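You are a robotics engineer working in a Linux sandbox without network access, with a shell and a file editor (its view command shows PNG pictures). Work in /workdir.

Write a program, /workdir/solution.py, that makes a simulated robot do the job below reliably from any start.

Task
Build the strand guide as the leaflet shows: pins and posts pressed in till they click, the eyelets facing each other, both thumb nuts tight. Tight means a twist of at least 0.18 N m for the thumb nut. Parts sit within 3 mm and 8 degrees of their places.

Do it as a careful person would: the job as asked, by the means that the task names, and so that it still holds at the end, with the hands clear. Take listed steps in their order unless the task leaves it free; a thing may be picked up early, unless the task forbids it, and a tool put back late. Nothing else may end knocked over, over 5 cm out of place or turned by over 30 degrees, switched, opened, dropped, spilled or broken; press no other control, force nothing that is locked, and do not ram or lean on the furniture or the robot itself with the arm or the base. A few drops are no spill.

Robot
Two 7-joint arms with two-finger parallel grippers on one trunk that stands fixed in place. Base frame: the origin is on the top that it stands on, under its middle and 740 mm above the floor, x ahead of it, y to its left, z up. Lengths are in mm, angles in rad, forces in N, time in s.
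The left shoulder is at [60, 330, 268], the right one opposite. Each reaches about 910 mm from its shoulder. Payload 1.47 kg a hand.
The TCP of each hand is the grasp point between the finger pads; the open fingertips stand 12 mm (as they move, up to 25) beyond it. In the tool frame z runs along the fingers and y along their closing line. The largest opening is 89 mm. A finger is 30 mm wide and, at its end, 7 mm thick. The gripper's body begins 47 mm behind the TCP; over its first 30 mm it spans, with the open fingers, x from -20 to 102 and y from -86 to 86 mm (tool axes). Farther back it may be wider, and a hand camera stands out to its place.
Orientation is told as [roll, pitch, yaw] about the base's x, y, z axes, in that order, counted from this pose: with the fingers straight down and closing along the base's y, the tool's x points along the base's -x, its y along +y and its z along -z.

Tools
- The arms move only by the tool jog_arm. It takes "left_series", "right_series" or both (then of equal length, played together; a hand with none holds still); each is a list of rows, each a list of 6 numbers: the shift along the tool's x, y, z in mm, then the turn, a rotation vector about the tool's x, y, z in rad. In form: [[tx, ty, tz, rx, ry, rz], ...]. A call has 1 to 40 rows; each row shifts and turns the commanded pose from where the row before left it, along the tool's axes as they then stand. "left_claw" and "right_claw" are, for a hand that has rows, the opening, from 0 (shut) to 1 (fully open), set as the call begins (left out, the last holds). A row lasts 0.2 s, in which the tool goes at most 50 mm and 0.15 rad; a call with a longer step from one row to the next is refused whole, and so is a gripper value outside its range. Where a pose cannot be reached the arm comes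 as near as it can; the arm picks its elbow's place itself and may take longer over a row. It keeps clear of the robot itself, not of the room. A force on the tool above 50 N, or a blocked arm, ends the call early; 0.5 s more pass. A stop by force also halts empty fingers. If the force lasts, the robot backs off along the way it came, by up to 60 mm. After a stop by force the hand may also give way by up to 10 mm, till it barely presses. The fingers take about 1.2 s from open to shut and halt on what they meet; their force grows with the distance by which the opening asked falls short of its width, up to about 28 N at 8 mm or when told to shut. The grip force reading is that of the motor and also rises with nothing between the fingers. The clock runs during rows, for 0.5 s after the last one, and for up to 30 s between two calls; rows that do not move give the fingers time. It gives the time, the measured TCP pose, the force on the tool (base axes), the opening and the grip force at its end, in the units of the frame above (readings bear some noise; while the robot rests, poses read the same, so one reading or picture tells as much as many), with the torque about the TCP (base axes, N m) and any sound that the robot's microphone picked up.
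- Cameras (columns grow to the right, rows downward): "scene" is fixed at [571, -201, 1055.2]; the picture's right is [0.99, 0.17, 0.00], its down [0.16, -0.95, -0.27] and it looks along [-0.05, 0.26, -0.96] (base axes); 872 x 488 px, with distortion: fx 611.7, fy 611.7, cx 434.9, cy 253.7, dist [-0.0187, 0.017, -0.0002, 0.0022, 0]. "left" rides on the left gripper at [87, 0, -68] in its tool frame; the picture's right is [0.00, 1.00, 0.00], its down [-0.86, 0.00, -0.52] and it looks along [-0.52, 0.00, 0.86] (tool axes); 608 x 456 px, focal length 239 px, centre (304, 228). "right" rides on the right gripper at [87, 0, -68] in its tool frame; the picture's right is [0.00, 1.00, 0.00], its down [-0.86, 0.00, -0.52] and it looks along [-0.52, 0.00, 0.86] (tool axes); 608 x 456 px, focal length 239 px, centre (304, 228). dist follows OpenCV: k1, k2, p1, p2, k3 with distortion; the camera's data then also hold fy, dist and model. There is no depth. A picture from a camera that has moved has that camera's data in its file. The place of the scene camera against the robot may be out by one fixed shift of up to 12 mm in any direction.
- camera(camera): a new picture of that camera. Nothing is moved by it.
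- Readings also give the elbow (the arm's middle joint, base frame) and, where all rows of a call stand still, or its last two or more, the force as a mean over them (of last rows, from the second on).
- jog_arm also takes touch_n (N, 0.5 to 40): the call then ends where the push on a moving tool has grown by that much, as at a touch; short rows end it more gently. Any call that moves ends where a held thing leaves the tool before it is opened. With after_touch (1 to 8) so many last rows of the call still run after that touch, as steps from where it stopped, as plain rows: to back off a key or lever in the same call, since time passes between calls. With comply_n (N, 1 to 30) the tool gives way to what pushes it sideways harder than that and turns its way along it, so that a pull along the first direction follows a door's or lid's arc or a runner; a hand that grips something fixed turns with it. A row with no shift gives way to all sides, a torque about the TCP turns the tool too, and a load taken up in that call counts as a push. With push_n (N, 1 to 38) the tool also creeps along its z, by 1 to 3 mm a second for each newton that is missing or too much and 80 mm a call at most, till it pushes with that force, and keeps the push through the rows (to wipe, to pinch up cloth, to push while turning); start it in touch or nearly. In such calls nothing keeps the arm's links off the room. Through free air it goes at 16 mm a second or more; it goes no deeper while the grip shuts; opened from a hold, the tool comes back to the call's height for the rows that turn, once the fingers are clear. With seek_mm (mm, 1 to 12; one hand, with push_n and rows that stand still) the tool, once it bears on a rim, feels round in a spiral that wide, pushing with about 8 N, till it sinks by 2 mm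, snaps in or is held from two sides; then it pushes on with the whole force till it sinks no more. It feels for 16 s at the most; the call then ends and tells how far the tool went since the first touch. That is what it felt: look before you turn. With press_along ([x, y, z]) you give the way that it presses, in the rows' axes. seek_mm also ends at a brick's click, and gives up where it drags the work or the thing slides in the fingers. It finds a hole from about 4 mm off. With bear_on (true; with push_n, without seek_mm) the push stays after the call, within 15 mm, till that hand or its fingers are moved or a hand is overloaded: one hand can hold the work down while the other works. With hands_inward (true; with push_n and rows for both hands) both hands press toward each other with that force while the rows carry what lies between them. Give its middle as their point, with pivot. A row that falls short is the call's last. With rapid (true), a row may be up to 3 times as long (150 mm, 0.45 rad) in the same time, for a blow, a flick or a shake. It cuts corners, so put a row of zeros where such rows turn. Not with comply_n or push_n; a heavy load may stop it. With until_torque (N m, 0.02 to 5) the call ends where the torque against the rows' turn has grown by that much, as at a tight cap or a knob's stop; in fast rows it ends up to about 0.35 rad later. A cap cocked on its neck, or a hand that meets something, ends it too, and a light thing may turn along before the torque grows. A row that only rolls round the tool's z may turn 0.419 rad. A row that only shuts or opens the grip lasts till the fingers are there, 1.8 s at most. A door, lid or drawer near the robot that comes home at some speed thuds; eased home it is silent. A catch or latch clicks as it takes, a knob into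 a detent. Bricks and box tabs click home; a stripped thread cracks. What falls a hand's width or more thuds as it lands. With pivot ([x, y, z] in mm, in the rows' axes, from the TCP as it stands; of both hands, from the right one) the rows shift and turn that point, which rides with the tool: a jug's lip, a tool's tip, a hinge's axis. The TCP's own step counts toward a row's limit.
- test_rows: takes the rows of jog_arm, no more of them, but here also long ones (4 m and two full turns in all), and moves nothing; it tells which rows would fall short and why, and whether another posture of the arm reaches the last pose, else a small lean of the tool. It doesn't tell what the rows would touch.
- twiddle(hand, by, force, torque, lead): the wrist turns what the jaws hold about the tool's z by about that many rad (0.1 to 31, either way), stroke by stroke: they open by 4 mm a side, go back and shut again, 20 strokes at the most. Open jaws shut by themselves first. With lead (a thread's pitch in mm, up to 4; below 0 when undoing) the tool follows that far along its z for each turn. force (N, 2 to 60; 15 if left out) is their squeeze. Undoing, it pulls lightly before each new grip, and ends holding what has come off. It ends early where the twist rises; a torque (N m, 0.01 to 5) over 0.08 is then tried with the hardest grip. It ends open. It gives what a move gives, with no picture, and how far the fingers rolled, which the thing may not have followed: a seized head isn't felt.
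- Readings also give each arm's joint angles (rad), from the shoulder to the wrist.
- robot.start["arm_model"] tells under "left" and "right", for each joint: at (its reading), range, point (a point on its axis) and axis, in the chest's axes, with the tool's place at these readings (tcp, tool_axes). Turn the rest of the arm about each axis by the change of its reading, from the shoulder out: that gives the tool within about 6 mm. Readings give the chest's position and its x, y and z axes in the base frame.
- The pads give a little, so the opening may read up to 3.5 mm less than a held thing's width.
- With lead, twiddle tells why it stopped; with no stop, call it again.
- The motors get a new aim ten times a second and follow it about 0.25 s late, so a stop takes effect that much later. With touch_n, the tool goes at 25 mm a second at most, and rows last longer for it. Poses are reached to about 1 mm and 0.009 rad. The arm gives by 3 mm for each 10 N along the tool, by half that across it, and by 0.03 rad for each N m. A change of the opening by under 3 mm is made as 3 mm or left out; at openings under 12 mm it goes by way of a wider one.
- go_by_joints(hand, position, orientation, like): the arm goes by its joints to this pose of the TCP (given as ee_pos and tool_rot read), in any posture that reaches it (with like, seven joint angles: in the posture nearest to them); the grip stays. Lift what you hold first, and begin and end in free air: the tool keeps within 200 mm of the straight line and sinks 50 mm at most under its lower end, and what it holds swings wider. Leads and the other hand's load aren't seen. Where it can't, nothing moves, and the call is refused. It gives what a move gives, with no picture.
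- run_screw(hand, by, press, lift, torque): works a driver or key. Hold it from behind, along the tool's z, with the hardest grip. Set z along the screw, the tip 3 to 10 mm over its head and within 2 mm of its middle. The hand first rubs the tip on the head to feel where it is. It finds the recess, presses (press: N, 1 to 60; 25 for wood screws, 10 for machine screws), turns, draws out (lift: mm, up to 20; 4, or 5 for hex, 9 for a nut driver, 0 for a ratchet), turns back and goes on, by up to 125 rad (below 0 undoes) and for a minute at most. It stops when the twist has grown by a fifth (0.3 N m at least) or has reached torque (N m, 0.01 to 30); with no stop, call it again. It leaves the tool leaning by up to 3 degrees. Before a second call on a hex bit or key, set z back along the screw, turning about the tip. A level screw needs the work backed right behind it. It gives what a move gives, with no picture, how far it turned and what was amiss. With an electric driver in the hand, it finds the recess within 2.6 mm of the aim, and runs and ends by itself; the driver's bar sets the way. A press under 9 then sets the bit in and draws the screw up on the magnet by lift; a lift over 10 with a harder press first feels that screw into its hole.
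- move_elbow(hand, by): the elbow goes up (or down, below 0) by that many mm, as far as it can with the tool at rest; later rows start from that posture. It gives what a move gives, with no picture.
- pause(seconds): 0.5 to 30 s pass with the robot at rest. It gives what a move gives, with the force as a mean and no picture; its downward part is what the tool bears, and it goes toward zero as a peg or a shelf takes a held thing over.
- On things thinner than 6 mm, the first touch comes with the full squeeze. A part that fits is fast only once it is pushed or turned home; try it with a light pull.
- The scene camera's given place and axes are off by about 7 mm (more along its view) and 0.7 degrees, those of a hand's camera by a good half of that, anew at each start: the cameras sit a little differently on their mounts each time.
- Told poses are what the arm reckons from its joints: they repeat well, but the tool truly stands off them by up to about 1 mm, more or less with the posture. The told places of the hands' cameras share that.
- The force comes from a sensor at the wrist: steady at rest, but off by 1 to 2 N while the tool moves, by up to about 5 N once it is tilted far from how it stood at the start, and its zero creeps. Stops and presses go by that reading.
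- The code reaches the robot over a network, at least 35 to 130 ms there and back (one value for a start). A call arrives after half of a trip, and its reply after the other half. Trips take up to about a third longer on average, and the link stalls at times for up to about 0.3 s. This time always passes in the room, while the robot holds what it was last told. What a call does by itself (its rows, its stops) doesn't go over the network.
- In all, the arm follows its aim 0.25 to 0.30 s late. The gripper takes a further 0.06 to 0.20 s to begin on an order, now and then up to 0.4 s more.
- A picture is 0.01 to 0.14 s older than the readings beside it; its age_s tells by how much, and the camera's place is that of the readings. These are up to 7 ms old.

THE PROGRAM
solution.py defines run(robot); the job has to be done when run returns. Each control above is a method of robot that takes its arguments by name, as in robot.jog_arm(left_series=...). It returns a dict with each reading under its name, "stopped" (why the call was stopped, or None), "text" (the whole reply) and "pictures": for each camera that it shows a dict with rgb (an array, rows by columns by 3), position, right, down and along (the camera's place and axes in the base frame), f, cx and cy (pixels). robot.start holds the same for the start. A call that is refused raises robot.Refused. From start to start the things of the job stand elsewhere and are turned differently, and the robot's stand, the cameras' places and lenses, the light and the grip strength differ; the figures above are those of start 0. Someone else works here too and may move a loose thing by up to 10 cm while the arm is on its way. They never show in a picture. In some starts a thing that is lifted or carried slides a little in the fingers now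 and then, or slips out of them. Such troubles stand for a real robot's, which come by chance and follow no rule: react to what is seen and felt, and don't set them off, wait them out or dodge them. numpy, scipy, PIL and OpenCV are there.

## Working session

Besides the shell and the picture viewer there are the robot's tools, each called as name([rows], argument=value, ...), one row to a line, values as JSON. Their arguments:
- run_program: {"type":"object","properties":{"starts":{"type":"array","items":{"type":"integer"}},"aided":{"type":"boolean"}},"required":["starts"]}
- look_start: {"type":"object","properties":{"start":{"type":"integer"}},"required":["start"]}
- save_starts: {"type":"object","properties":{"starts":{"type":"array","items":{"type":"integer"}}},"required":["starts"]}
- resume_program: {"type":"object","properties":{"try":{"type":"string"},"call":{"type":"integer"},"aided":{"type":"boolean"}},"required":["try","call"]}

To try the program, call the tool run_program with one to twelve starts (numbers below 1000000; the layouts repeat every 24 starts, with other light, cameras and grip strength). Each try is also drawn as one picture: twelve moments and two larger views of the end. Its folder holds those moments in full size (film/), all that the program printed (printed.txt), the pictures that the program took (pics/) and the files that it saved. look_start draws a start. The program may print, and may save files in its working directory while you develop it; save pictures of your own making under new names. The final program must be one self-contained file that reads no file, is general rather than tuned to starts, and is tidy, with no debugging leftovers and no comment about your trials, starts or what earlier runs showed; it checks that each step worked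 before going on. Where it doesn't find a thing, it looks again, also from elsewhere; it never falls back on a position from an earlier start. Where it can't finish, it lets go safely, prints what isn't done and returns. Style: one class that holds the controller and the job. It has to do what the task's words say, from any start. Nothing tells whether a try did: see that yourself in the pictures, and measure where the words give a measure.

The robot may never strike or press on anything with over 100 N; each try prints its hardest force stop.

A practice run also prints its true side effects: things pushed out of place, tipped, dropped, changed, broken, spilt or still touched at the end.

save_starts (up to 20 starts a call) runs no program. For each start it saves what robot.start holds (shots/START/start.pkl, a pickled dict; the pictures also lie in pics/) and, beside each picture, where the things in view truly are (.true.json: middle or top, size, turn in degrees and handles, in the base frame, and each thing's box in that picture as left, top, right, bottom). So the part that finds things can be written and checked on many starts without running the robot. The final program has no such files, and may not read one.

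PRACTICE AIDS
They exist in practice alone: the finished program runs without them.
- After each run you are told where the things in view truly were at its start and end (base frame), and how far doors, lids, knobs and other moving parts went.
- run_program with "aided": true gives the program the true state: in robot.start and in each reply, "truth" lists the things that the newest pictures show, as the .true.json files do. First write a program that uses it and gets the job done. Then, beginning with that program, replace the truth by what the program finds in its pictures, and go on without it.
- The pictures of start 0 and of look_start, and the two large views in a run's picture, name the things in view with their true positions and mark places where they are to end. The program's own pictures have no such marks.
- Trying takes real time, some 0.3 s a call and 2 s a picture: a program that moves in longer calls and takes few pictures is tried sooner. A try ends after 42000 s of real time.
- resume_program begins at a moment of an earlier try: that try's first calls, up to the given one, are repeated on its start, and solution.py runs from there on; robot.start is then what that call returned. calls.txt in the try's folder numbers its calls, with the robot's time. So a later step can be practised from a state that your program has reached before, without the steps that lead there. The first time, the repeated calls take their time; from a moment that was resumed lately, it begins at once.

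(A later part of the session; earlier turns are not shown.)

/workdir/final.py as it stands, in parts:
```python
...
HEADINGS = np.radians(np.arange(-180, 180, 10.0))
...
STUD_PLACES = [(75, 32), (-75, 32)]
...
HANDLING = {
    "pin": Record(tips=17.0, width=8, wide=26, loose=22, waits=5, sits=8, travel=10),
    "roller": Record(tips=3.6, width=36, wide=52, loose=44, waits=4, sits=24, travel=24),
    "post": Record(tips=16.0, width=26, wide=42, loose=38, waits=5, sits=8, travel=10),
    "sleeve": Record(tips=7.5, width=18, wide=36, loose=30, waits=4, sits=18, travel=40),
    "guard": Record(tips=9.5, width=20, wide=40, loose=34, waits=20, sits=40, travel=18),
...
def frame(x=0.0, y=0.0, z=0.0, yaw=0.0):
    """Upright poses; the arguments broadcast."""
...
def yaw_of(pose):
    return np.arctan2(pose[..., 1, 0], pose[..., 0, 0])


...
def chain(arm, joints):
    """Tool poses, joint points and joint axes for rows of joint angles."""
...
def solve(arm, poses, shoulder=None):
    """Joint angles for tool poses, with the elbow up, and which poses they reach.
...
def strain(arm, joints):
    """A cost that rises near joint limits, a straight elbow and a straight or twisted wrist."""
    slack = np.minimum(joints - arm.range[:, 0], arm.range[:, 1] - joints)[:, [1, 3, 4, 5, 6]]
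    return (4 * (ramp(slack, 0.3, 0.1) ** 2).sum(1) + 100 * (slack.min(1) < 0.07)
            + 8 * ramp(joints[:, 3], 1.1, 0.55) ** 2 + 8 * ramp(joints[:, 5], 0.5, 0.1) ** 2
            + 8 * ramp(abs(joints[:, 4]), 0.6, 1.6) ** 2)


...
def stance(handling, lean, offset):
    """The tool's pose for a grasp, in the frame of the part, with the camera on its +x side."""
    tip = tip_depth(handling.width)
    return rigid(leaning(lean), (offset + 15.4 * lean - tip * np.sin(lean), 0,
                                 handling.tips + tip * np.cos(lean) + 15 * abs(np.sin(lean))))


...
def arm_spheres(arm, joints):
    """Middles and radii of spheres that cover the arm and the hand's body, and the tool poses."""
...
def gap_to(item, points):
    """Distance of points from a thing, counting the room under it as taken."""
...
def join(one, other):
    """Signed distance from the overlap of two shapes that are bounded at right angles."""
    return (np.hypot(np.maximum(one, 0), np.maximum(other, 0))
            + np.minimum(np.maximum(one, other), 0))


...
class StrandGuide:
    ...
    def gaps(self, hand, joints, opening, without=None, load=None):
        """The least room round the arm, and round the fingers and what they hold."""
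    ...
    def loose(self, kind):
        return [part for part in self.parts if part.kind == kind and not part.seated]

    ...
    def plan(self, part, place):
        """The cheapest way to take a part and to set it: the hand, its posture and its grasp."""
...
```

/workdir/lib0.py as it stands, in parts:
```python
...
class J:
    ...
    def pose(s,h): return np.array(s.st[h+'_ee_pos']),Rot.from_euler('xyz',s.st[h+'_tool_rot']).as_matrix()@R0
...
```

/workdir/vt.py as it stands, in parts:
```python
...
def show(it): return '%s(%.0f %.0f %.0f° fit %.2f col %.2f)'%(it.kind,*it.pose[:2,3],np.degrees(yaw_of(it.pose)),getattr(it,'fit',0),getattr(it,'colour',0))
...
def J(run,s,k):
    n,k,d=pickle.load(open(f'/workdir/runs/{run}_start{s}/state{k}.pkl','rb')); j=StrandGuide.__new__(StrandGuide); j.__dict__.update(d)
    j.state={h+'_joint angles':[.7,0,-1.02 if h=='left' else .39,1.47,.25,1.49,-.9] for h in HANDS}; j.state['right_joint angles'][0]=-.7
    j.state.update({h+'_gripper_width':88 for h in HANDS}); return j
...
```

```bash
cd /workdir && cat src/b_vision.py
```

```text
# ---------------------------------------------------------------- pictures

def make_view(picture, tool, opening, mount):
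    """A hand camera's picture, made ready for colour and edge searches."""
    left, _, right = np.linalg.svd(np.array([picture[k] for k in ("right", "down", "along")]).T)
    view = Record(told=rigid(left @ right, picture["position"]), f=picture["f"], tool=tool,
                  centre=np.array([picture["cx"], picture["cy"]]), opening=opening)
    view.pose = view.told @ mount
    rgb = np.asarray(picture["rgb"], np.float32)
    tone = np.sqrt(cv2.GaussianBlur(rgb, (0, 0), 0.6) + 8)
    dx, dy = (cv2.Scharr(tone, -1, *order) / 32 for order in ((1, 0), (0, 1)))
    view.edges = np.dstack([(dx * dx).sum(2), (dx * dy).sum(2), (dy * dy).sum(2)])
    view.soft_edges = cv2.GaussianBlur(view.edges, (0, 0), 0.9)
    view.grain = 0.1 + 2 * np.sqrt(np.median(view.edges[..., 0]))
    red, green, blue = np.log(cv2.blur(rgb, (3, 3)) + 8).transpose(2, 0, 1)
    view.colour = np.stack([red - green - 0.12, blue - green + 0.28, green - 5])
    table = (abs(view.colour[:2]) < 0.12).all(0)
    if table.mean() > 0.03:
        view.colour -= np.median(view.colour[:, table], axis=1)[:, None, None]
    view.blocked = np.zeros(rgb.shape[:2], np.uint8)
    for x, y, bottom, top, a, b in finger_solids(opening):
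        corners = [(x + i * (a + 3), y + j * (b + 3), z)
                   for i in (-1, 1) for j in (-1, 1) for z in (max(bottom, -60), top + 3)]
        block(view, apply(tool, np.array(corners)))
    view.blocked[int(0.88 * len(rgb)):] = 1
    return view


def project(view, points, pose=None):
    pose = view.pose if pose is None else pose
    local = (points - pose[:3, 3]) @ pose[:3, :3]
    return local[..., :2] / np.maximum(local[..., 2:], 1) * view.f + view.centre


def block(view, points):
    """Leaves what these points cover out of colour searches."""
    ahead = points[(points - view.pose[:3, 3]) @ view.pose[:3, 2] > 15]
    if len(ahead):
        corners = project(view, ahead).astype(np.int32)
        cv2.fillConvexPoly(view.blocked, cv2.convexHull(corners), 1)


def in_sight(view, item):
    """Whether the whole top of a part lies in the free part of the picture."""
    x, y, _, top, a, b = FACES[item.kind]
    pixels = project(view, apply(item.pose, border(x, y, top, a + 6, b and b + 6, 10)[0]))
    return (sample(view.blocked.astype(np.float32), pixels[None]) == 0).all()


def sample(image, pixels, mode=cv2.INTER_LINEAR):
    """Values at rows of pixels; not a number outside the picture."""
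    rows = [cv2.remap(image, pixels[i:i + 30000].astype(np.float32), None, mode,
                      borderValue=(np.nan,) * 4) for i in range(0, len(pixels), 30000)]
    return np.concatenate(rows)


def chart(view, kind):
    """How much each pixel looks like that kind of thing, the table's colour being the norm."""
    warm, cool, light = view.colour
    blue = ramp(cool, 0.45, 0.6)
    grey = ramp(cool, 0.06, 0.17) * ramp(warm, -0.33, -0.25) * ramp(warm, 0.1, 0) * (1 - blue)
    looks = {
        "roller": lambda: ramp(warm, 0.15, 0.35),
        "post": lambda: blue,
        "tray": lambda: ramp(warm, -0.2, -0.3) * (1 - blue),
        "guard": lambda: ramp(cool, -0.08, -0.18) * ramp(warm, -0.15, -0.05),
        "sleeve": lambda: -light / 0.6,
        "nut": lambda: np.maximum(ramp(cool, -0.2, -0.5) * ramp(warm, -0.15, -0.05), light / 0.4),
        "pin": lambda: grey,
    }.get(kind, lambda: grey * ramp(light, -0.9, -0.5))()
    return np.where(view.blocked, np.nan, looks).astype(np.float32)


def footprint(kind, margin):
    """Points that have a thing's colour, and points beside it that have not."""
    if kind in LEAFLET_SECTIONS:
        bend, top, foot = LEAFLET_SECTIONS[kind]
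        ahead = (top - bend) / norm(top - bend)
        back, length = ((foot - bend) / norm(foot - bend), 200) if bend[1] > 50 else (-ahead, 0)
        rims = [border(0, 150 - length / 2, 0, LEAFLET_WIDTH / 2 + m, 150 + length / 2 + m, 50)[0]
                for m in (-margin, margin)]
        return [np.c_[x, bend + np.outer(np.maximum(y, 0), ahead) - np.outer(np.minimum(y, 0), back)]
                for x, y, _ in (rim.T for rim in rims)]
    x, y, _, top, a, b = FACES[kind]
    if b:
        return [border(x, y, top, a + m, b + m, (a + b) / 8)[0] for m in (-margin, margin)]
    return [border(x, y, top, r, 0, r / 2)[0] for r in (0.72 * a, a + margin)]


def contrast(views, kind, poses, margin):
    """For each pose: how much more of the thing's colour lies within its border than round it."""
    charts = [chart(view, kind) for view in views]
    means = []
    for points in footprint(kind, margin):
        world = apply(poses, points).astype(np.float32)
        values = np.stack([sample(c, project(v, world)) for v, c in zip(views, charts)])
        seen = np.isfinite(values)
        means.append(np.nansum(values, (0, 2)) / np.maximum(seen.sum((0, 2)), 1))
        means[-1][seen.any(0).mean(1) < 0.6] = np.nan
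    return np.nan_to_num(means[0] - means[1], nan=-1)


def spread(pose, reach, step, turns=(0.0,)):
    """Poses on a level grid round one pose."""
    line_ = np.arange(-int(reach / step), int(reach / step) + 1) * step
    x, y, turn = (a.ravel() for a in np.meshgrid(line_, line_, turns))
    poses = frame(yaw=turn) @ rigid(pose[:3, :3], 0)
    poses[:, :3, 3] = pose[:3, 3] + np.c_[x, y, 0 * x]
    return poses


def peaks(poses, scores, least, apart, count):
    """The best poses that lie apart from each other."""
    scores, found = scores.copy(), []
    while len(found) < count and scores.max() > least:
        found.append(poses[scores.argmax()])
        scores[norm(poses[:, :2, 3] - found[-1][:2, 3], axis=1) < apart] = -1
    return found


def outline(view, item, others):
    """The thing's edges that the camera sees: points and tangents in the thing's own frame."""
    eye = view.pose[:3, 3]
    own_eye = apply(inv(item.pose), eye[None])[0]
    step = max(2.0, 3 * norm(own_eye) / view.f)
    pieces = [border(*mark, step) for mark in MARKS.get(item.kind, [])]
    if item.kind in LEAFLET_SECTIONS:
        bend, top, foot = LEAFLET_SECTIONS[item.kind]
        for p, q in ((bend, top), (foot, bend)):
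            if (own_eye[1:] - p) @ (p[1] - q[1], q[0] - p[0]) > 0:
                half = LEAFLET_WIDTH / 2
                face = np.array([(-half, *p), (half, *p), (half, *q), (-half, *q)])
                pieces += [line(m, n, 12) for m, n in zip(face, np.roll(face, 1, 0))]
    for x, y, bottom, top, a, b in item.solids:
        pace = max(step, (a + b) / 30)
        pieces += [border(x, y, z, a, b, pace) for z in (bottom, top)]
        if b:
            sides = [(x + i * a, y + j * b) for i in (-1, 1) for j in (-1, 1)]
        else:
            toward = own_eye[:2] - (x, y)
            angle = np.arccos(min(1, a / max(norm(toward), 1e-6)))
            sides = [(x + a * np.cos(t), y + a * np.sin(t))
                     for t in np.arctan2(toward[1], toward[0]) + np.array([-angle, angle])]
        pieces += [line((*side, bottom), (*side, top), pace) for side in sides]
    if not pieces:
        return np.zeros((0, 3)), np.zeros((0, 3))
    points, tangents = merged(pieces)
    world = apply(item.pose, points)
    pixels = project(view, world)
    runs = norm(project(view, apply(item.pose, points + tangents)) - pixels, axis=1)
    depth = (world - eye) @ view.pose[:3, 2]
    size = np.array(view.blocked.shape[::-1]) * (1, 0.88)
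    shown = (pixels > 4).all(1) & (pixels < size - 4).all(1) & (runs * depth > 0.3 * view.f)
    shown &= ~hidden(world, eye, item.pose, item.solids, -0.2)
    shown &= ~hidden(world, eye, view.tool, finger_solids(view.opening), 1.0)
    for other in others:
        if other.kind in LEAFLET_SECTIONS:
            share = np.linspace(0.02, 0.8, 14)[:, None, None]
            shown &= gap_to(other, world + share * (eye - world)).min(0) > 0
        elif other.kind not in ("tray", "guard", "rack"):
            shown &= ~hidden(world, eye, other.pose, other.solids, -0.2 if other.kind == "base" else 1)
    return points[shown], tangents[shown]


def crossing(view, poses, points, tangents):
    """Where edge points fall in the picture, and the directions across the edges there."""
    pixels = project(view, apply(poses, points))
    along = project(view, apply(poses, points + 0.5 * tangents)) - pixels
    along /= norm(along, axis=-1, keepdims=True) + 1e-9
    return pixels, along[..., ::-1] * (1, -1)


def strength(tensor, across):
    x, y = across[..., 0], across[..., 1]
    power = tensor[..., 0] * x * x + 2 * tensor[..., 1] * x * y + tensor[..., 2] * y * y
    return np.sqrt(np.maximum(np.nan_to_num(power), 0))


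def match(view, item, poses, others=(), soft=True):
    """For each pose: how well the picture's edges follow the thing's outline (0 to 1)."""
    points, tangents = outline(view, item, others)
    if len(points) < 12:
        return np.zeros(len(poses))
    pixels, across = crossing(view, poses, points, tangents)
    tensor = sample(view.soft_edges if soft else view.edges, pixels)
    over, along = strength(tensor, across), strength(tensor, across[..., ::-1] * (1, -1))
    return ((over - along) / (over + along + view.grain)).mean(1)


def edge_offsets(view, pixels, across, reach):
    """How far off each point the nearest strong edge lies, and how far to trust it."""
    steps = np.arange(-reach - 1, reach + 1.1, 0.5)
    places = pixels[:, None] + across[:, None] * steps[:, None]
    profile = strength(sample(view.edges, places, cv2.INTER_CUBIC), across[:, None])
    inner = profile[:, 2:-2]
    crest = (inner >= profile[:, 1:-3]) & (inner >= profile[:, 3:-1])
    rating = crest * inner * np.exp(-0.7 * (steps[2:-2] / reach) ** 2)
    rows, best = np.arange(len(pixels)), rating.argmax(1) + 2
    before, peak, after = (profile[rows, best + i] for i in (-2, 0, 2))
    fine = np.clip((after - before) / (2 * np.maximum(2 * peak - before - after, 1e-6)), -0.5, 0.5)
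    return steps[best] + fine, ramp(rating.max(1), 0.6 * view.grain, 2.5 * view.grain)


def fit(views, item, others=(), freedom=LEVEL, reaches=(3, 2, 1.5, 1.5)):
    """Moves the thing's pose till its outline lies on the pictures' edges.

    `freedom` gives the likely error of each shift and turn in the thing's frame.
    """
    moves = np.diag(np.array(freedom, float))
    moves = moves[moves.any(1)]
    start, amounts = item.pose, np.zeros(len(moves))
    for reach in reaches:
        slopes, misses, trust = [], [], []
        for view in views:
            points, tangents = outline(view, item, others)
            if len(points) < 6:
                continue
            pixels, across = crossing(view, item.pose, points, tangents)
            offsets, weights = edge_offsets(view, pixels, across, reach)
            nudged = [project(view, apply(item.pose @ screw(0.01 * m), points)) for m in moves]
            slopes.append(100 * ((np.array(nudged) - pixels) * across).sum(2).T)
            misses.append(offsets)
            trust.append(weights)
        if not slopes:
            break
        slopes, misses, trust = (np.concatenate(a) for a in (slopes, misses, trust))
        step = np.zeros(len(moves))
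        for scale in (reach, reach / 2, reach / 3, reach / 3):
            weights = trust / (1 + ((misses - slopes @ step) / scale) ** 2)
            step = np.linalg.solve((slopes.T * weights) @ slopes + np.eye(len(moves)),
                                   (slopes.T * weights) @ misses - amounts)
        amounts += step
        item.pose = start @ screw(amounts @ moves)


def fit_mount(views, pose):
    """The camera's seat on the hand and the base's pose that agree with all these views."""
    sights = []
    for view in views:
        guesses = [thing("base", raised(pose, by)) for by in range(-16, 17, 4)]
        base = max(guesses, key=lambda guess: locate(view, guess, (), 16, 0.03))
        fit([view], base, (), (10, 10, 5, 0.01, 0.01, 0.3), (4, 3, 2, 1.5, 1.5))
        if match(view, base, base.pose[None], soft=False)[0] > 0.42:
            points = outline(view, base, ())[0]
            sights.append((view, points, project(view, apply(base.pose, points))))
    if len(sights) < 2:
        raise Trouble("the base is not seen well enough to gauge the camera")

    def unpack(values):
        return screw(values[:6] * MOUNT_ERRORS), pose @ frame(*values[6:8], 0, values[8] / 100)

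    def misses(values):
        mount, base_pose = unpack(values)
        return np.concatenate([values[:6]] + [
            (project(view, apply(base_pose, points), view.told @ mount) - pixels).ravel()
            * 6 / np.sqrt(len(points)) for view, points, pixels in sights])

    return unpack(least_squares(misses, np.zeros(9)).x)


def locate(view, item, others=(), reach=6.0, swivel=0.0):
    """Pins the thing down near where it is taken to be; returns how well its outline fits."""
    size = max(np.hypot(*solid[4:]) for solid in item.solids)
    pace = max(0.8, 1.3 * norm(view.pose[:3, 3] - item.pose[:3, 3]) / view.f)
    count = int(swivel * size / pace / 1.5)
    poses = spread(item.pose, reach, pace, np.linspace(-swivel, swivel, 2 * count + 1)
                   if count else (0.0,))
    scores = match(view, item, poses, others)
    if scores.any():
        item.pose = poses[scores.argmax()]
        fit([view], item, others, LEVEL * (1, 1, 0, 0, 0, item.kind not in ROUND))
    return match(view, item, item.pose[None], others, soft=False)[0]


def find_large(views, kind, height, middle, reach, count=1, others=()):
    """The likeliest things of a large, cornered kind, with how well outline and colour fit."""
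    span, step, margin = (np.pi, 12, 14) if kind in FACES else (2 * np.pi, 20, 25)
    poses = spread(frame(*middle[:2], height), reach, step, np.arange(0, span, np.pi / 15))
    found = []
    for rough in peaks(poses, contrast(views, kind, poses, margin), 0.2, 120, count):
        guesses, options = [rough], []
        if kind in FACES:
            turn = np.pi / 2 if kind == "tray" else np.pi
            guesses.append(rough @ frame(y=2 * FACES[kind][1], yaw=turn))
        for view, pose in product(views, guesses):
            for reach, step, turn, margin in ((24, 6, 0.05, 12), (6, 2, 0.015, 5)):
                near = spread(pose, reach, step, turn * np.arange(-3, 4))
                ratings = contrast([view], kind, near, margin)
                pose = near[ratings.argmax()]
            item = thing(kind, pose)
            fit([view], item, others, LEVEL + (0, 0, 1, 0.003, 0.003, 0), (5, 3, 2, 1.5))
            item.fit, item.colour = match(view, item, item.pose[None], others)[0], ratings.max()
            item.pose = frame(*item.pose[:2, 3], height, yaw_of(item.pose))
            options.append(item)
        found.append(max(options, key=merit))
    return found


def merit(item):
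    return item.fit + item.colour / 4


def find_small(view, kind, height, middle, reach, others):
    """Upright parts of a small kind round a place, each with its outline's fit."""
    poses = spread(frame(*middle[:2], height), reach, 3, (0, np.pi / 3, 2 * np.pi / 3)
                   if kind == "post" else (0,))
    scores = contrast([view], kind, poses, 9)
    found = []
    for pose in peaks(poses, scores, 0.15, 22, 12):
        item = thing(kind, pose)
        item.fit = locate(view, item, others, 9, 1.6 * (kind == "post"))
        item.colour = contrast([view], kind, item.pose[None], 9)[0]
        found.append(item)
    return found
```

```bash
cd /workdir && cat dev.py; tail -40 solution.py; cat vt.py; cat ed.py; cat sm.py
```

```text
# ======== development harness (not part of the final program)
import pickle, os, time, traceback, json
np.set_printoptions(suppress=True, precision=1, linewidth=200)
_NAMES={'axle pin':'pin','grooved roller':'roller','eyelet post':'post','spacer sleeve':'sleeve','roller guard':'guard','thumb nut':'nut','strand guide base':'base'}
class Spy:
    def __init__(s, robot, n0=0):
        s._r=robot; s.n=n0; s.Refused=robot.Refused; s.start=robot.start; s.log=open('log.txt','w',buffering=1); s.truth=None; s.t=0
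    def __getattr__(s, name):
        def f(**k):
            s.n+=1
            try: r=getattr(s._r,name)(**k)
            except s.Refused as e:
                s.log.write('%d %s REFUSED %s\n'%(s.n,name,str(e)[:200])); raise
            if name=='camera':
                s.truth=r.get('truth'); os.makedirs('v',exist_ok=True); cv2.imwrite('v/%d.png'%s.n,np.asarray(r['pictures'][k['camera']]['rgb'],np.uint8)[...,::-1]); s.log.write('%d camera %s\n'%(s.n,k['camera'])); return r
            h=k.get('hand') or ('left' if 'left_series' in k else 'right' if 'right_series' in k else getattr(s,'h','left')); s.h=h; s.t=r['time_s']
            extra=[l for l in r['text'].split('\n') if l and not l.startswith(('left','right','chest','time_s','stop'))]
            o={a.split('_')[0] if 'claw' not in a else 'claw':round(b,2) for a,b in k.items() if a in('touch_n','seek_mm','by') or a.endswith('claw')}
            s.log.write('%d %.0fs %s %s %s %s F%s w%.1f %s %s %s\n'%(s.n,s.t,name[:5],h[0],o or '',np.array(r[h+'_ee_pos']),np.array(r[h+'_ft_force']),r[h+'_gripper_width'],np.round(r[h+'_joint angles'],2).tolist() if name=='go_by_joints' or 'leant' in r['text'] or k.get('touch_n')==8 else '',(r['stopped'] or '').replace('the force on the tool','F').split('; the commanded')[0][:110],' | '.join(extra)[:300]))
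            return r
        return f
def _d(it):
    return '%s(%.1f %.1f %.1f %.1f° f%.2f)'%(it.kind,*it.pose[:3,3],np.degrees(yaw_of(it.pose)),getattr(it,'fit',0))
class Dev(StrandGuide):
    def say(s,*a): s.robot.log.write('# '+' '.join(str(x) for x in a)+'\n')
    def true(s,it):
        c=apply(it.pose,np.array([[*(it.solids[0][:2]),(it.solids[0][2]+it.solids[-1][3])/2]]))[0]
        T=[t for t in s.robot.truth or [] if _NAMES.get(t['name'])==it.kind]
        if not T: return ''
        t=min(T,key=lambda t:norm(t['centre']-c)); return 'true-est %s tilt %s yaw %s'%(t['centre']-c,t['tilt'],t['yaw'])
    def look(s,hand):
        v=StrandGuide.look(s,hand)
        os.makedirs('v',exist_ok=True)
        pickle.dump(dict(hand=hand,tool=v.tool,opening=v.opening,mount=s.mount[hand],told=v.told,f=v.f,truth=s.robot.truth,base=s.base,parts=s.parts,trays=s.trays,leaflet=s.leaflet,carried=s.carried,caller=traceback.extract_stack()[-2].name),open('v/%d.pkl'%s.robot.n,'wb'))
        return v
    def gauge(s,hand):
        StrandGuide.gauge(s,hand); m=s.mount[hand]; s.say('mount',hand,m[:3,3],np.degrees(Rotation.from_matrix(m[:3,:3]).as_rotvec()).round(2).tolist(),_d(s.base),s.true(s.base))
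    def survey(s):
        if s.base is None:
            StrandGuide.survey(s); s.say('survey',s.leaflet and _d(s.leaflet),*[_d(t) for t in s.things()])
    def measure_base(s,view):
        try: return StrandGuide.measure_base(s,view)
        finally: s.say('base',_d(s.base),s.true(s.base))
    def measure_load(s,view):
        a=s.carried.held.copy(); r=StrandGuide.measure_load(s,view); s.say('load',_d(s.carried),'slid',s.carried.held[:3,3]-a[:3,3],s.true(s.carried)); return r
    def plan(s,part,*a):
        w=StrandGuide.plan(s,part,*a); T=part.pose@w.grasp
        s.say('plan',_d(part),w.hand,w.swung,'cost %.1f lean %.2f head %.0f'%(w.cost,np.arcsin(T[2,0]),np.degrees(yaw_of(T)))); return w
    def feed(s,hand,level,*a):
        s.say('feed level %.1f'%level); return StrandGuide.feed(s,hand,level,*a)
    def confirm(s,part):
        r=StrandGuide.confirm(s,part); s.say('confirm',_d(part),r and _d(r),s.true(part)); return r
    def install(s,kind,place):
        k=STEPS.index((kind,place))
        if k<s.skip: return
        s.say('==== step',k,kind,place,'after call',s.robot.n)
        pickle.dump((s.robot.n,k,{a:b for a,b in s.__dict__.items() if a not in('robot','state','skip')}),open('state%d.pkl'%k,'wb'))
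        if k>=STOP: raise Trouble('dev stop')
        StrandGuide.install(s,kind,place)
_init=Trouble.__init__
def run(robot):
    if RESUME:
        n,k,d=pickle.load(open(RESUME,'rb')); j=Dev.__new__(Dev); j.__dict__.update(d); j.robot=Spy(robot,n); j.state=robot.start; j.skip=k
    else:
        j=Dev(Spy(robot)); j.skip=0
    def init(e,*a): _init(e,*a); j.say('TROUBLE',*a)
    Trouble.__init__=init
    try: j.build()
    except Exception: j.say(traceback.format_exc()); print(traceback.format_exc()[-600:])
    print('t=%.0f calls=%d'%(j.robot.t,j.robot.n))
        k=STEPS.index((kind,place))
        if k<s.skip: return
        s.say('==== step',k,kind,place,'after call',s.robot.n)
        pickle.dump((s.robot.n,k,{a:b for a,b in s.__dict__.items() if a not in('robot','state','skip')}),open('state%d.pkl'%k,'wb'))
        if k>=STOP: raise Trouble('dev stop')
        StrandGuide.install(s,kind,place)
_init=Trouble.__init__
def run(robot):
    if RESUME:
        n,k,d=pickle.load(open(RESUME,'rb')); j=Dev.__new__(Dev); j.__dict__.update(d); j.robot=Spy(robot,n); j.state=robot.start; j.skip=k
    else:
        j=Dev(Spy(robot)); j.skip=0
    def init(e,*a): _init(e,*a); j.say('TROUBLE',*a)
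    Trouble.__init__=init
    try: j.build()
    except Exception: j.say(traceback.format_exc()); print(traceback.format_exc()[-600:])
    print('t=%.0f calls=%d'%(j.robot.t,j.robot.n))
def install(s,kind,place):
    if STEPS.index((kind,place))<16: return
    part=s.loose('nut')[0]; way=s.plan(part,place); h='left'; s.use(h,True); s.grip(h,42)
    def rep(t):
        q=s.joints(h); c,r,_=arm_spheres(s.arms[h],q[None]); g=(gap_to(s.leaflet,c)-r)[0]
        print(t,q[:5].round(2).tolist(),'gap %.0f'%g.min(),'z %.0f'%s.tool(h)[2,3],'LEANT' if 'leant' in s.state['text'] else '',(s.state['stopped'] or '')[:40])
    P=part.pose@way.grasp
    s.come_over(h,P);rep('over')
    hi=raised(P,60); q=solve(s.arms[h],hi[None],SWUNG)[0][0]; print('like',q[:5].round(2).tolist())
    for i in range(2): s.hop(h,q,hi);rep('hop60')
    s.call('jog_arm',left_series=[[0.]*6]*2);rep('still2')
    s.call('jog_arm',left_series=[[0.]*6]*10);rep('still10')
    s.hop(h,q,hi);rep('hop60')
    s.shift(h,-20*UP);rep('down20 fast')
    s.shift(h,20*UP);rep('up20 fast')
    s.hop(h,q,hi);rep('hop60')
    s.shift(h,-20*UP,step=6,touch_n=8);rep('down20 touch')
    s.call('move_elbow',hand=h,by=100);rep('elbow')
    s.call('jog_arm',left_series=[[0.]*6]*10);rep('still10')
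    for z in (30,15):
        hi=raised(P,z); q=solve(s.arms[h],hi[None],SWUNG)[0][0]; s.hop(h,q,hi);rep('hop%d'%z)
    s.shift(h,-15*UP,step=8,touch_n=8);rep('down15');s.grip(h,0);rep('grip');s.shift(h,50*UP);rep('up')
Dev.install=install
from tools import *
import time,sys
exec(open('/workdir/src/a_geometry.py').read()+open('/workdir/src/b_vision.py').read())
np.set_printoptions(suppress=True,precision=2,linewidth=200)
def V(run,s,n,mount=np.eye(4)):
    p,tool,w=pq(run,s,n)[:3];v=make_view(p,tool,w,mount);v.rgb=p['rgb'];return v
def draw(v,items,scale=1,others=None):
    im=cv2.resize(v.rgb,None,fx=scale,fy=scale,interpolation=cv2.INTER_CUBIC)
    for it in items:
        P,_=outline(v,it,[o for o in (others or []) if o is not it])
        for u in project(v,apply(it.pose,P)): cv2.circle(im,tuple(((u+.5)*scale-.5).round().astype(int).tolist()),1 if scale>1 else 0,(255,0,255),-1)
    return im
def show(it): return '%s(%.0f %.0f %.0f° fit %.2f col %.2f)'%(it.kind,*it.pose[:2,3],np.degrees(yaw_of(it.pose)),getattr(it,'fit',0),getattr(it,'colour',0))
def W(run,s,n):
    d=pickle.load(open(f'/workdir/runs/{run}_start{s}/v/{n}.pkl','rb')); rgb=cv2.imread(f'/workdir/runs/{run}_start{s}/v/{n}.png')[...,::-1].copy()
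    T=d['told']; v=make_view(dict(right=T[:3,0],down=T[:3,1],along=T[:3,2],position=T[:3,3],f=d['f'],cx=304,cy=228,rgb=rgb),d['tool'],d['opening'],d['mount']); v.rgb=rgb; v.d=Record(**d); v.n=n; return v
def calls(run,s): return sorted(int(os.path.basename(f)[:-4]) for f in glob.glob(f'/workdir/runs/{run}_start{s}/v/*.pkl'))
exec(open('/workdir/src/c_motion.py').read()+open('/workdir/src/d_job.py').read())
def J(run,s,k):
    n,k,d=pickle.load(open(f'/workdir/runs/{run}_start{s}/state{k}.pkl','rb')); j=StrandGuide.__new__(StrandGuide); j.__dict__.update(d)
    j.state={h+'_joint angles':[.7,0,-1.02 if h=='left' else .39,1.47,.25,1.49,-.9] for h in HANDS}; j.state['right_joint angles'][0]=-.7
    j.state.update({h+'_gripper_width':88 for h in HANDS}); return j
def callers(run,s): return {c:pickle.load(open(f'/workdir/runs/{run}_start{s}/v/{c}.pkl','rb'))['caller'] for c in calls(run,s)}
def ed(f,*pairs):
    p='/workdir/src/'+f if not f.startswith('dev') else '/workdir/'+f; s=open(p).read()
    for a,b in zip(pairs[::2],pairs[1::2]):
        assert s.count(a)==1,(s.count(a),a)
        s=s.replace(a,b)
    open(p,'w').write(s)
def sub(f,start,end,new):
    p='/workdir/src/'+f; s=open(p).read(); a=s.index(start); b=s.index(end,a+1) if end else len(s)
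    open(p,'w').write(s[:a]+new+s[b:])
import sys,glob,re
for d in sorted(glob.glob('/workdir/runs/%s_*'%sys.argv[1]),key=lambda x:int(x.split('start')[1])):
    L=open(d+'/log.txt').read().split('\n'); step='-'; out=[]; seeks=[]; hard=0; pk=[]; prev=0
    for l in L:
        if l.startswith('# ===='): step=l.split()[3]
        elif 'TROUBLE' in l or 'REFUSED' in l or 'Error' in l or 'leant' in l or 'thud' in l or 'crack' in l or 'left the' in l: out.append('  [%s] %s'%(step,re.sub(r'\[.*?\]','',l)[:170]))
        if "'seek'" in l: seeks.append(step)
        if 'passed its limit' in l: hard+=1
        if 'snap' in l: pk.append('%.0f'%prev)
        m=re.search(r' F\[(.*?)\]',l)
        if m: prev=float(m.group(1).split()[2])
    print(d.split('/')[-1],'last step',step,'seeks',','.join(seeks),'hard',hard,'snapF',','.join(pk))
    for o in out[:int(sys.argv[2]) if len(sys.argv)>2 else 8]: print(o)
```

resume_program(try="024_start11", call=536, aided=true)

```text
start 11: the program ran to its end; ended at 936 s after 29 calls; force stops 0; side effects: sg nut1 is still touched; picture: runs/025_start11/film.png
truly, at the start (base frame, mm): strand guide base middle [443.0, 132.0, 29.0], turned 52.0 degrees; grooved roller middle [274.0, -272.0, 11.0], turned 43.0 degrees; grooved roller middle [333.0, -217.0, 11.0], turned 43.0 degrees; grooved roller middle [392.0, -163.0, 11.0], turned 43.0 degrees; grooved roller middle [253.0, -189.0, 11.0], turned 43.0 degrees; grooved roller middle [312.0, -135.0, 11.0], turned 43.0 degrees; spacer sleeve middle [766.0, 194.0, 15.0], turned 43.0 degrees; spacer sleeve middle [813.0, 237.0, 15.0], turned 43.0 degrees; roller guard middle [686.0, 328.0, 33.0], turned 43.0 degrees; axle pin middle [148.0, -164.0, 25.0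], turned 43.0 degrees; axle pin middle [184.0, -130.0, 25.0], turned 43.0 degrees; axle pin middle [221.0, -96.0, 25.0], turned 43.0 degrees; axle pin middle [258.0, -62.0, 25.0], turned 43.0 degrees; axle pin middle [295.0, -28.0, 25.0], turned 43.0 degrees; eyelet post middle [720.0, 239.0, 22.0], turned 43.0 degrees; thumb nut middle [713.0, 158.0, 12.0], turned 43.0 degrees
truly, at the end (base frame, mm): strand guide base middle [442.0, 133.0, 29.0], turned 53.0 degrees; grooved roller middle [419.0, 75.0, 31.0], turned -24.0 degrees; grooved roller middle [492.0, 172.0, 31.0], turned 136.0 degrees; grooved roller middle [411.0, 119.0, 31.0], turned -114.0 degrees; grooved roller middle [456.0, 123.0, 31.0], turned 145.0 degrees; grooved roller middle [447.0, 167.0, 31.0], turned -94.0 degrees; spacer sleeve middle [461.0, 213.0, 29.0], turned -35.0 degrees; spacer sleeve middle [371.0, 93.0, 29.0], turned -35.0 degrees; roller guard middle [440.0, 135.0, 52.0], turned 53.0 degrees; axle pin middle [419.0, 76.0, 28.0], turned 6.0 degrees; axle pin middle [455.0, 123.0, 28.0], turned -53.0 degrees; axle pin middle [491.0, 171.0, 28.0], turned -154.0 degrees; axle pin middle [411.0, 119.0, 28.0], turned -84.0 degrees; axle pin middle [447.0, 167.0, 28.0], turned -45.0 degrees; eyelet post middle [506.0, 218.0, 25.0], turned 53.0 degrees; thumb nut middle [462.0, 213.0, 53.0], turned 102.0 degrees
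over [2.88, -1.02, -2.54, 1.09, -0.9] gap 21 z 130  
like [3.02, -1.01, -2.82, 1.12, -0.65]
hop60 [2.87, -1.08, -2.52, 1.09, -0.98] gap 2 z 96  
hop60 [2.85, -1.1, -2.47, 1.08, -1.03] gap -4 z 96  
still2 [2.85, -1.1, -2.47, 1.08, -1.03] gap -4 z 96  
still10 [2.85, -1.1, -2.47, 1.08, -1.03] gap -4 z 96  
hop60 [2.99, -1.02, -2.76, 1.11, -0.72] gap 31 z 96  
down20 fast [2.96, -1.07, -2.71, 1.1, -0.8] gap 15 z 75  
up20 fast [2.92, -1.05, -2.64, 1.1, -0.85] gap 16 z 95  
hop60 [2.9, -1.06, -2.59, 1.09, -0.9] gap 11 z 95  
down20 touch [2.85, -1.13, -2.48, 1.08, -1.05] gap -14 z 76  
elbow [3.0, -1.05, -2.79, 1.11, -0.71] gap 24 z 76  
still10 [3.0, -1.05, -2.79, 1.11, -0.71] gap 23 z 76  
hop30 [2.98, -1.08, -2.75, 1.1, -0.77] gap 14 z 66  
hop15 [2.96, -1.12, -2.71, 1.09, -0.84] gap 0 z 51  
down15 [2.94, -1.16, -2.66, 1.06, -0.92] gap -15 z 38 LEANT 
grip [2.94, -1.16, -2.66, 1.07, -0.93] gap -15 z 37 LEANT 
up [2.86, -1.11, -2.5, 1.09, -1.02] gap -6 z 85 LEANT 
t=936 calls=565
```

```bash
cd /workdir && python3 - <<'E'
from vt import *
j=J('024',11,16)
print(show(j.leaflet), j.arms['left'].range)
part=j.loose('nut')[0]; print(show(part))
way=j.plan(part,STUD_PLACES[1]); print(way.cost,way.hand,way.swung)
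P=part.pose@way.grasp; print(P.round(2))
arm=j.arms['left']
for sh in (-3.05,-3.02,-2.98,-2.94,-2.9,-2.85,None,-0.3,0.3,0.6,1.0,-0.7,-1.2):
    q,ok=solve(arm,P[None],sh); c,r,_=arm_spheres(arm,q); g=(gap_to(j.leaflet,c)-r)[0]
    print(sh,ok,q[0].round(2),'gap',g[:17].round(0), 'elbow',chain(arm,q)[1][0,3].round(0))
E
```

```text
leaflet(416 301 45° fit 0.67 col 0.70) [[-3.05  3.05]
 [-2.02  2.06]
 [-3.05  3.05]
 [-0.05  3.16]
 [-3.05  3.05]
 [-1.66  3.11]
 [-3.05  3.05]]
nut(852 287 0° fit 0.62 col 1.00)
11.566272333218901 left True
[[  0.85   0.17   0.49 847.96]
 [  0.15  -0.98   0.09 286.63]
 [  0.5    0.    -0.87  35.56]
 [  0.     0.     0.     1.  ]]
-3.05 [ True] [ 3.05 -1.11 -2.88  1.1  -0.66  0.51  0.65] gap [110.  48.  36.  31.  47.  77.  56.  30.  12.  27.  70. 197. 179. 160. 200. 235. 269.] elbow [345. 342. 353.]
-3.02 [ True] [ 3.02 -1.12 -2.82  1.09 -0.73  0.53  0.68] gap [111.  50.  37.  31.  46.  73.  51.  25.   6.  22.  66. 196. 176. 156. 200. 235. 269.] elbow [345. 348. 351.]
-2.98 [ True] [ 2.98 -1.14 -2.75  1.08 -0.83  0.55  0.72] gap [113.  53.  38.  31.  43.  68.  46.  17.  -4.  14.  61. 194. 172. 151. 199. 234. 269.] elbow [346. 356. 347.]
-2.94 [ True] [ 2.94 -1.16 -2.67  1.07 -0.92  0.59  0.75] gap [114.  56.  39.  31.  41.  63.  39.   9. -14.   7.  55. 192. 169. 145. 199. 234. 269.] elbow [346. 364. 343.]
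-2.9 [ True] [ 2.9  -1.18 -2.59  1.06 -1.01  0.62  0.78] gap [116.  59.  41.  31.  38.  57.  32.  -1. -25.  -1.  50. 190. 164. 139. 199. 234. 269.] elbow [346. 372. 339.]
-2.85 [ True] [ 2.85 -1.21 -2.47  1.05 -1.14  0.67  0.81] gap [117.  63.  42.  31.  34.  48.  23. -13. -39. -10.  42. 187. 159. 131. 199. 234. 269.] elbow [346. 382. 332.]
None [ True] [ 0.07  1.08 -0.    1.13 -0.28  0.44  0.47] gap [ 42. -14.  30.  28.  53.  90.  74.  55.  43.  54.  90. 206. 192. 179. 203. 236. 269.] elbow [343. 311. 358.]
-0.3 [ True] [ 0.3   1.12 -0.36  1.12  0.31  0.44  0.15] gap [ 58. -11.  19.  20.  54.  99.  91.  81.  77.  89. 117. 221. 211. 201. 215. 242. 269.] elbow [338. 263. 351.]
0.3 [ True] [-0.3   1.22  0.69  1.05 -1.16  0.68  0.82] gap [ 17. -23.  42.  31.  33.  47.  21. -15. -41. -11.  41. 186. 158. 129. 199. 234. 269.] elbow [346. 383. 330.]
0.6 [False] [-0.6   1.47  1.32  1.21 -1.82  0.97  0.93] gap [ -1. -25.  58.  49.  40.  31. -32. -35. -33. -71. -13. 152. 108.  64. 180. 218. 254.] elbow [330. 453. 283.]
1.0 [False] [-1.    2.    1.79  1.64 -2.35  1.27  0.81] gap [-10.   5.  83.  89.  96. 102.  49.  28.  10. -26. -57.  27. -29. -79.  66. 109. 152.] elbow [249. 530. 156.]
-0.7 [False] [ 0.7   1.7  -1.62  1.06  1.82  1.03 -0.23] gap [ 83.   2. -12. -33.  10.  57.  67.  95. 119. 133. 141. 233. 212. 191. 238. 256. 273.] elbow [316. 183. 232.]
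-1.2 [False] [ 1.2   2.07 -1.8   1.66  2.18  1.15 -0.27] gap [107.  55.  20.  25.  46.  68.  42.  76. 107.  92.  87. 187. 158. 129. 200. 225. 247.] elbow [203. 103. 139.]
```

View /workdir/runs/025_start11/film.png

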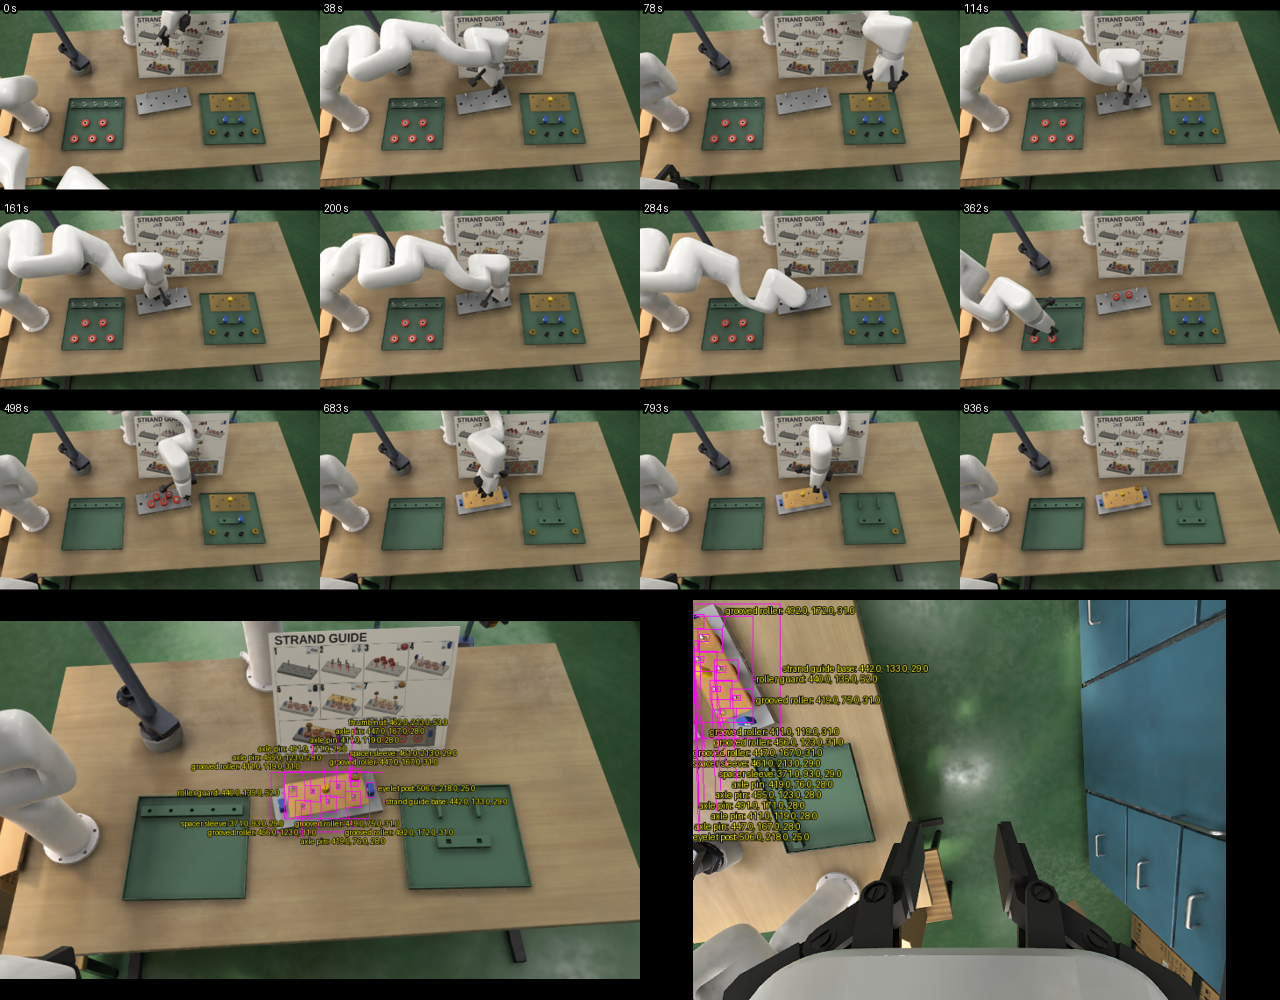

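```bash
cd /workdir && python3 - <<'E'
from vt import *
for run,s,k,kind in (('024',11,16,'nut'),('024',11,11,'post'),('024',5,11,'post'),('024',3,16,'nut'),('024',12,16,'nut')):
  j=J(run,s,k)
  part=max(j.loose(kind),key=lambda p:p.pose[0,3]); print(s,show(j.leaflet),show(part))
  arm=j.arms['left']; H=HANDLING[kind]
  for sh in (-2.97,None,-0.15):
    out=[]
    for lean in (0,0.26,0.4,0.52,0.7,0.85,1.0):
        turns=np.array([0,np.pi]) if kind=='post' else HEADINGS
        P=part.pose@frame(yaw=turns)@stance(H,lean,0)
        q,ok=solve(arm,P,sh); c,r,_=arm_spheres(arm,q); g=(gap_to(j.leaflet,c)-r).min(1); st=strain(arm,q)
        room,tip=j.gaps('left',q,H.wide,part)
        g[~ok|(st>20)|(tip<0)]=-99; b=g.argmax()
        out.append('%.2f:h%.0f g%.0f s%.0f'%(lean,np.degrees(yaw_of(P[b])),g[b],st[b]) if g[b]>-99 else '-')
    print('  ',sh,' | '.join(out))
E
```

```text
11 leaflet(416 301 45° fit 0.67 col 0.70) nut(852 287 0° fit 0.62 col 1.00)
   -2.97 - | - | 0.40:h0 g-28 s1 | 0.52:h0 g3 s0 | 0.70:h10 g13 s4 | 0.85:h10 g12 s10 | 1.00:h10 g12 s9
   None - | - | 0.40:h0 g-21 s1 | 0.52:h0 g-13 s1 | 0.70:h0 g-9 s8 | 0.85:h20 g-11 s7 | 1.00:h20 g-11 s9
   -0.15 - | - | 0.40:h0 g-21 s1 | 0.52:h0 g-12 s1 | 0.70:h0 g-9 s8 | 0.85:h20 g-10 s7 | 1.00:h-20 g-11 s9
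11 leaflet(416 301 45° fit 0.67 col 0.70) post(770 288 43° fit 0.50 col 1.00)
   -2.97 0.00:h43 g-28 s3 | 0.26:h43 g36 s0 | 0.40:h43 g51 s1 | 0.52:h43 g52 s2 | 0.70:h43 g53 s5 | 0.85:h43 g51 s8 | 1.00:h43 g40 s8
   None 0.00:h43 g-20 s2 | 0.26:h43 g3 s0 | 0.40:h43 g9 s0 | 0.52:h43 g12 s0 | 0.70:h43 g14 s2 | 0.85:h43 g14 s4 | 1.00:h43 g13 s7
   -0.15 0.00:h43 g-20 s2 | 0.26:h43 g4 s0 | 0.40:h43 g9 s0 | 0.52:h43 g12 s0 | 0.70:h43 g13 s2 | 0.85:h43 g12 s5 | 1.00:h43 g10 s8
5 leaflet(367 258 44° fit 0.71 col 0.80) post(768 296 51° fit 0.43 col 1.00)
   -2.97 0.00:h51 g-19 s2 | 0.26:h51 g32 s0 | 0.40:h51 g43 s1 | 0.52:h51 g45 s2 | 0.70:h51 g43 s5 | 0.85:h51 g34 s8 | 1.00:h51 g20 s8
   None 0.00:h51 g-18 s2 | 0.26:h51 g-1 s0 | 0.40:h51 g3 s0 | 0.52:h51 g5 s0 | 0.70:h51 g6 s1 | 0.85:h51 g5 s3 | 1.00:h51 g2 s5
   -0.15 0.00:h51 g-19 s2 | 0.26:h51 g-1 s0 | 0.40:h51 g3 s0 | 0.52:h51 g5 s0 | 0.70:h51 g6 s1 | 0.85:h51 g4 s4 | 1.00:h51 g1 s6
3 leaflet(357 244 46° fit 0.73 col 0.88) nut(857 312 0° fit 0.70 col 1.00)
   -2.97 - | - | 0.40:h20 g-39 s4 | 0.52:h20 g-18 s1 | 0.70:h10 g13 s4 | 0.85:h10 g11 s12 | 1.00:h10 g12 s10
   None - | - | 0.40:h20 g-28 s2 | 0.52:h20 g-18 s0 | 0.70:h10 g-11 s5 | 0.85:h20 g-12 s7 | 1.00:h20 g-13 s9
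   -0.15 - | - | 0.40:h20 g-29 s2 | 0.52:h20 g-19 s0 | 0.70:h10 g-12 s7 | 0.85:h20 g-14 s8 | 1.00:h20 g-15 s11
12 leaflet(369 256 52° fit 0.67 col 0.83) nut(856 312 0° fit 0.56 col 1.00)
   -2.97 - | - | 0.40:h0 g-21 s1 | 0.52:h10 g-0 s0 | 0.70:h-10 g21 s8 | 0.85:h10 g18 s12 | 1.00:h10 g15 s10
   None - | - | 0.40:h0 g-19 s1 | 0.52:h10 g-11 s0 | 0.70:h0 g-6 s8 | 0.85:h20 g-8 s7 | 1.00:h20 g-8 s9
   -0.15 - | - | 0.40:h0 g-21 s1 | 0.52:h10 g-12 s0 | 0.70:h10 g-7 s8 | 0.85:h20 g-9 s8 | 1.00:h20 g-10 s11
```

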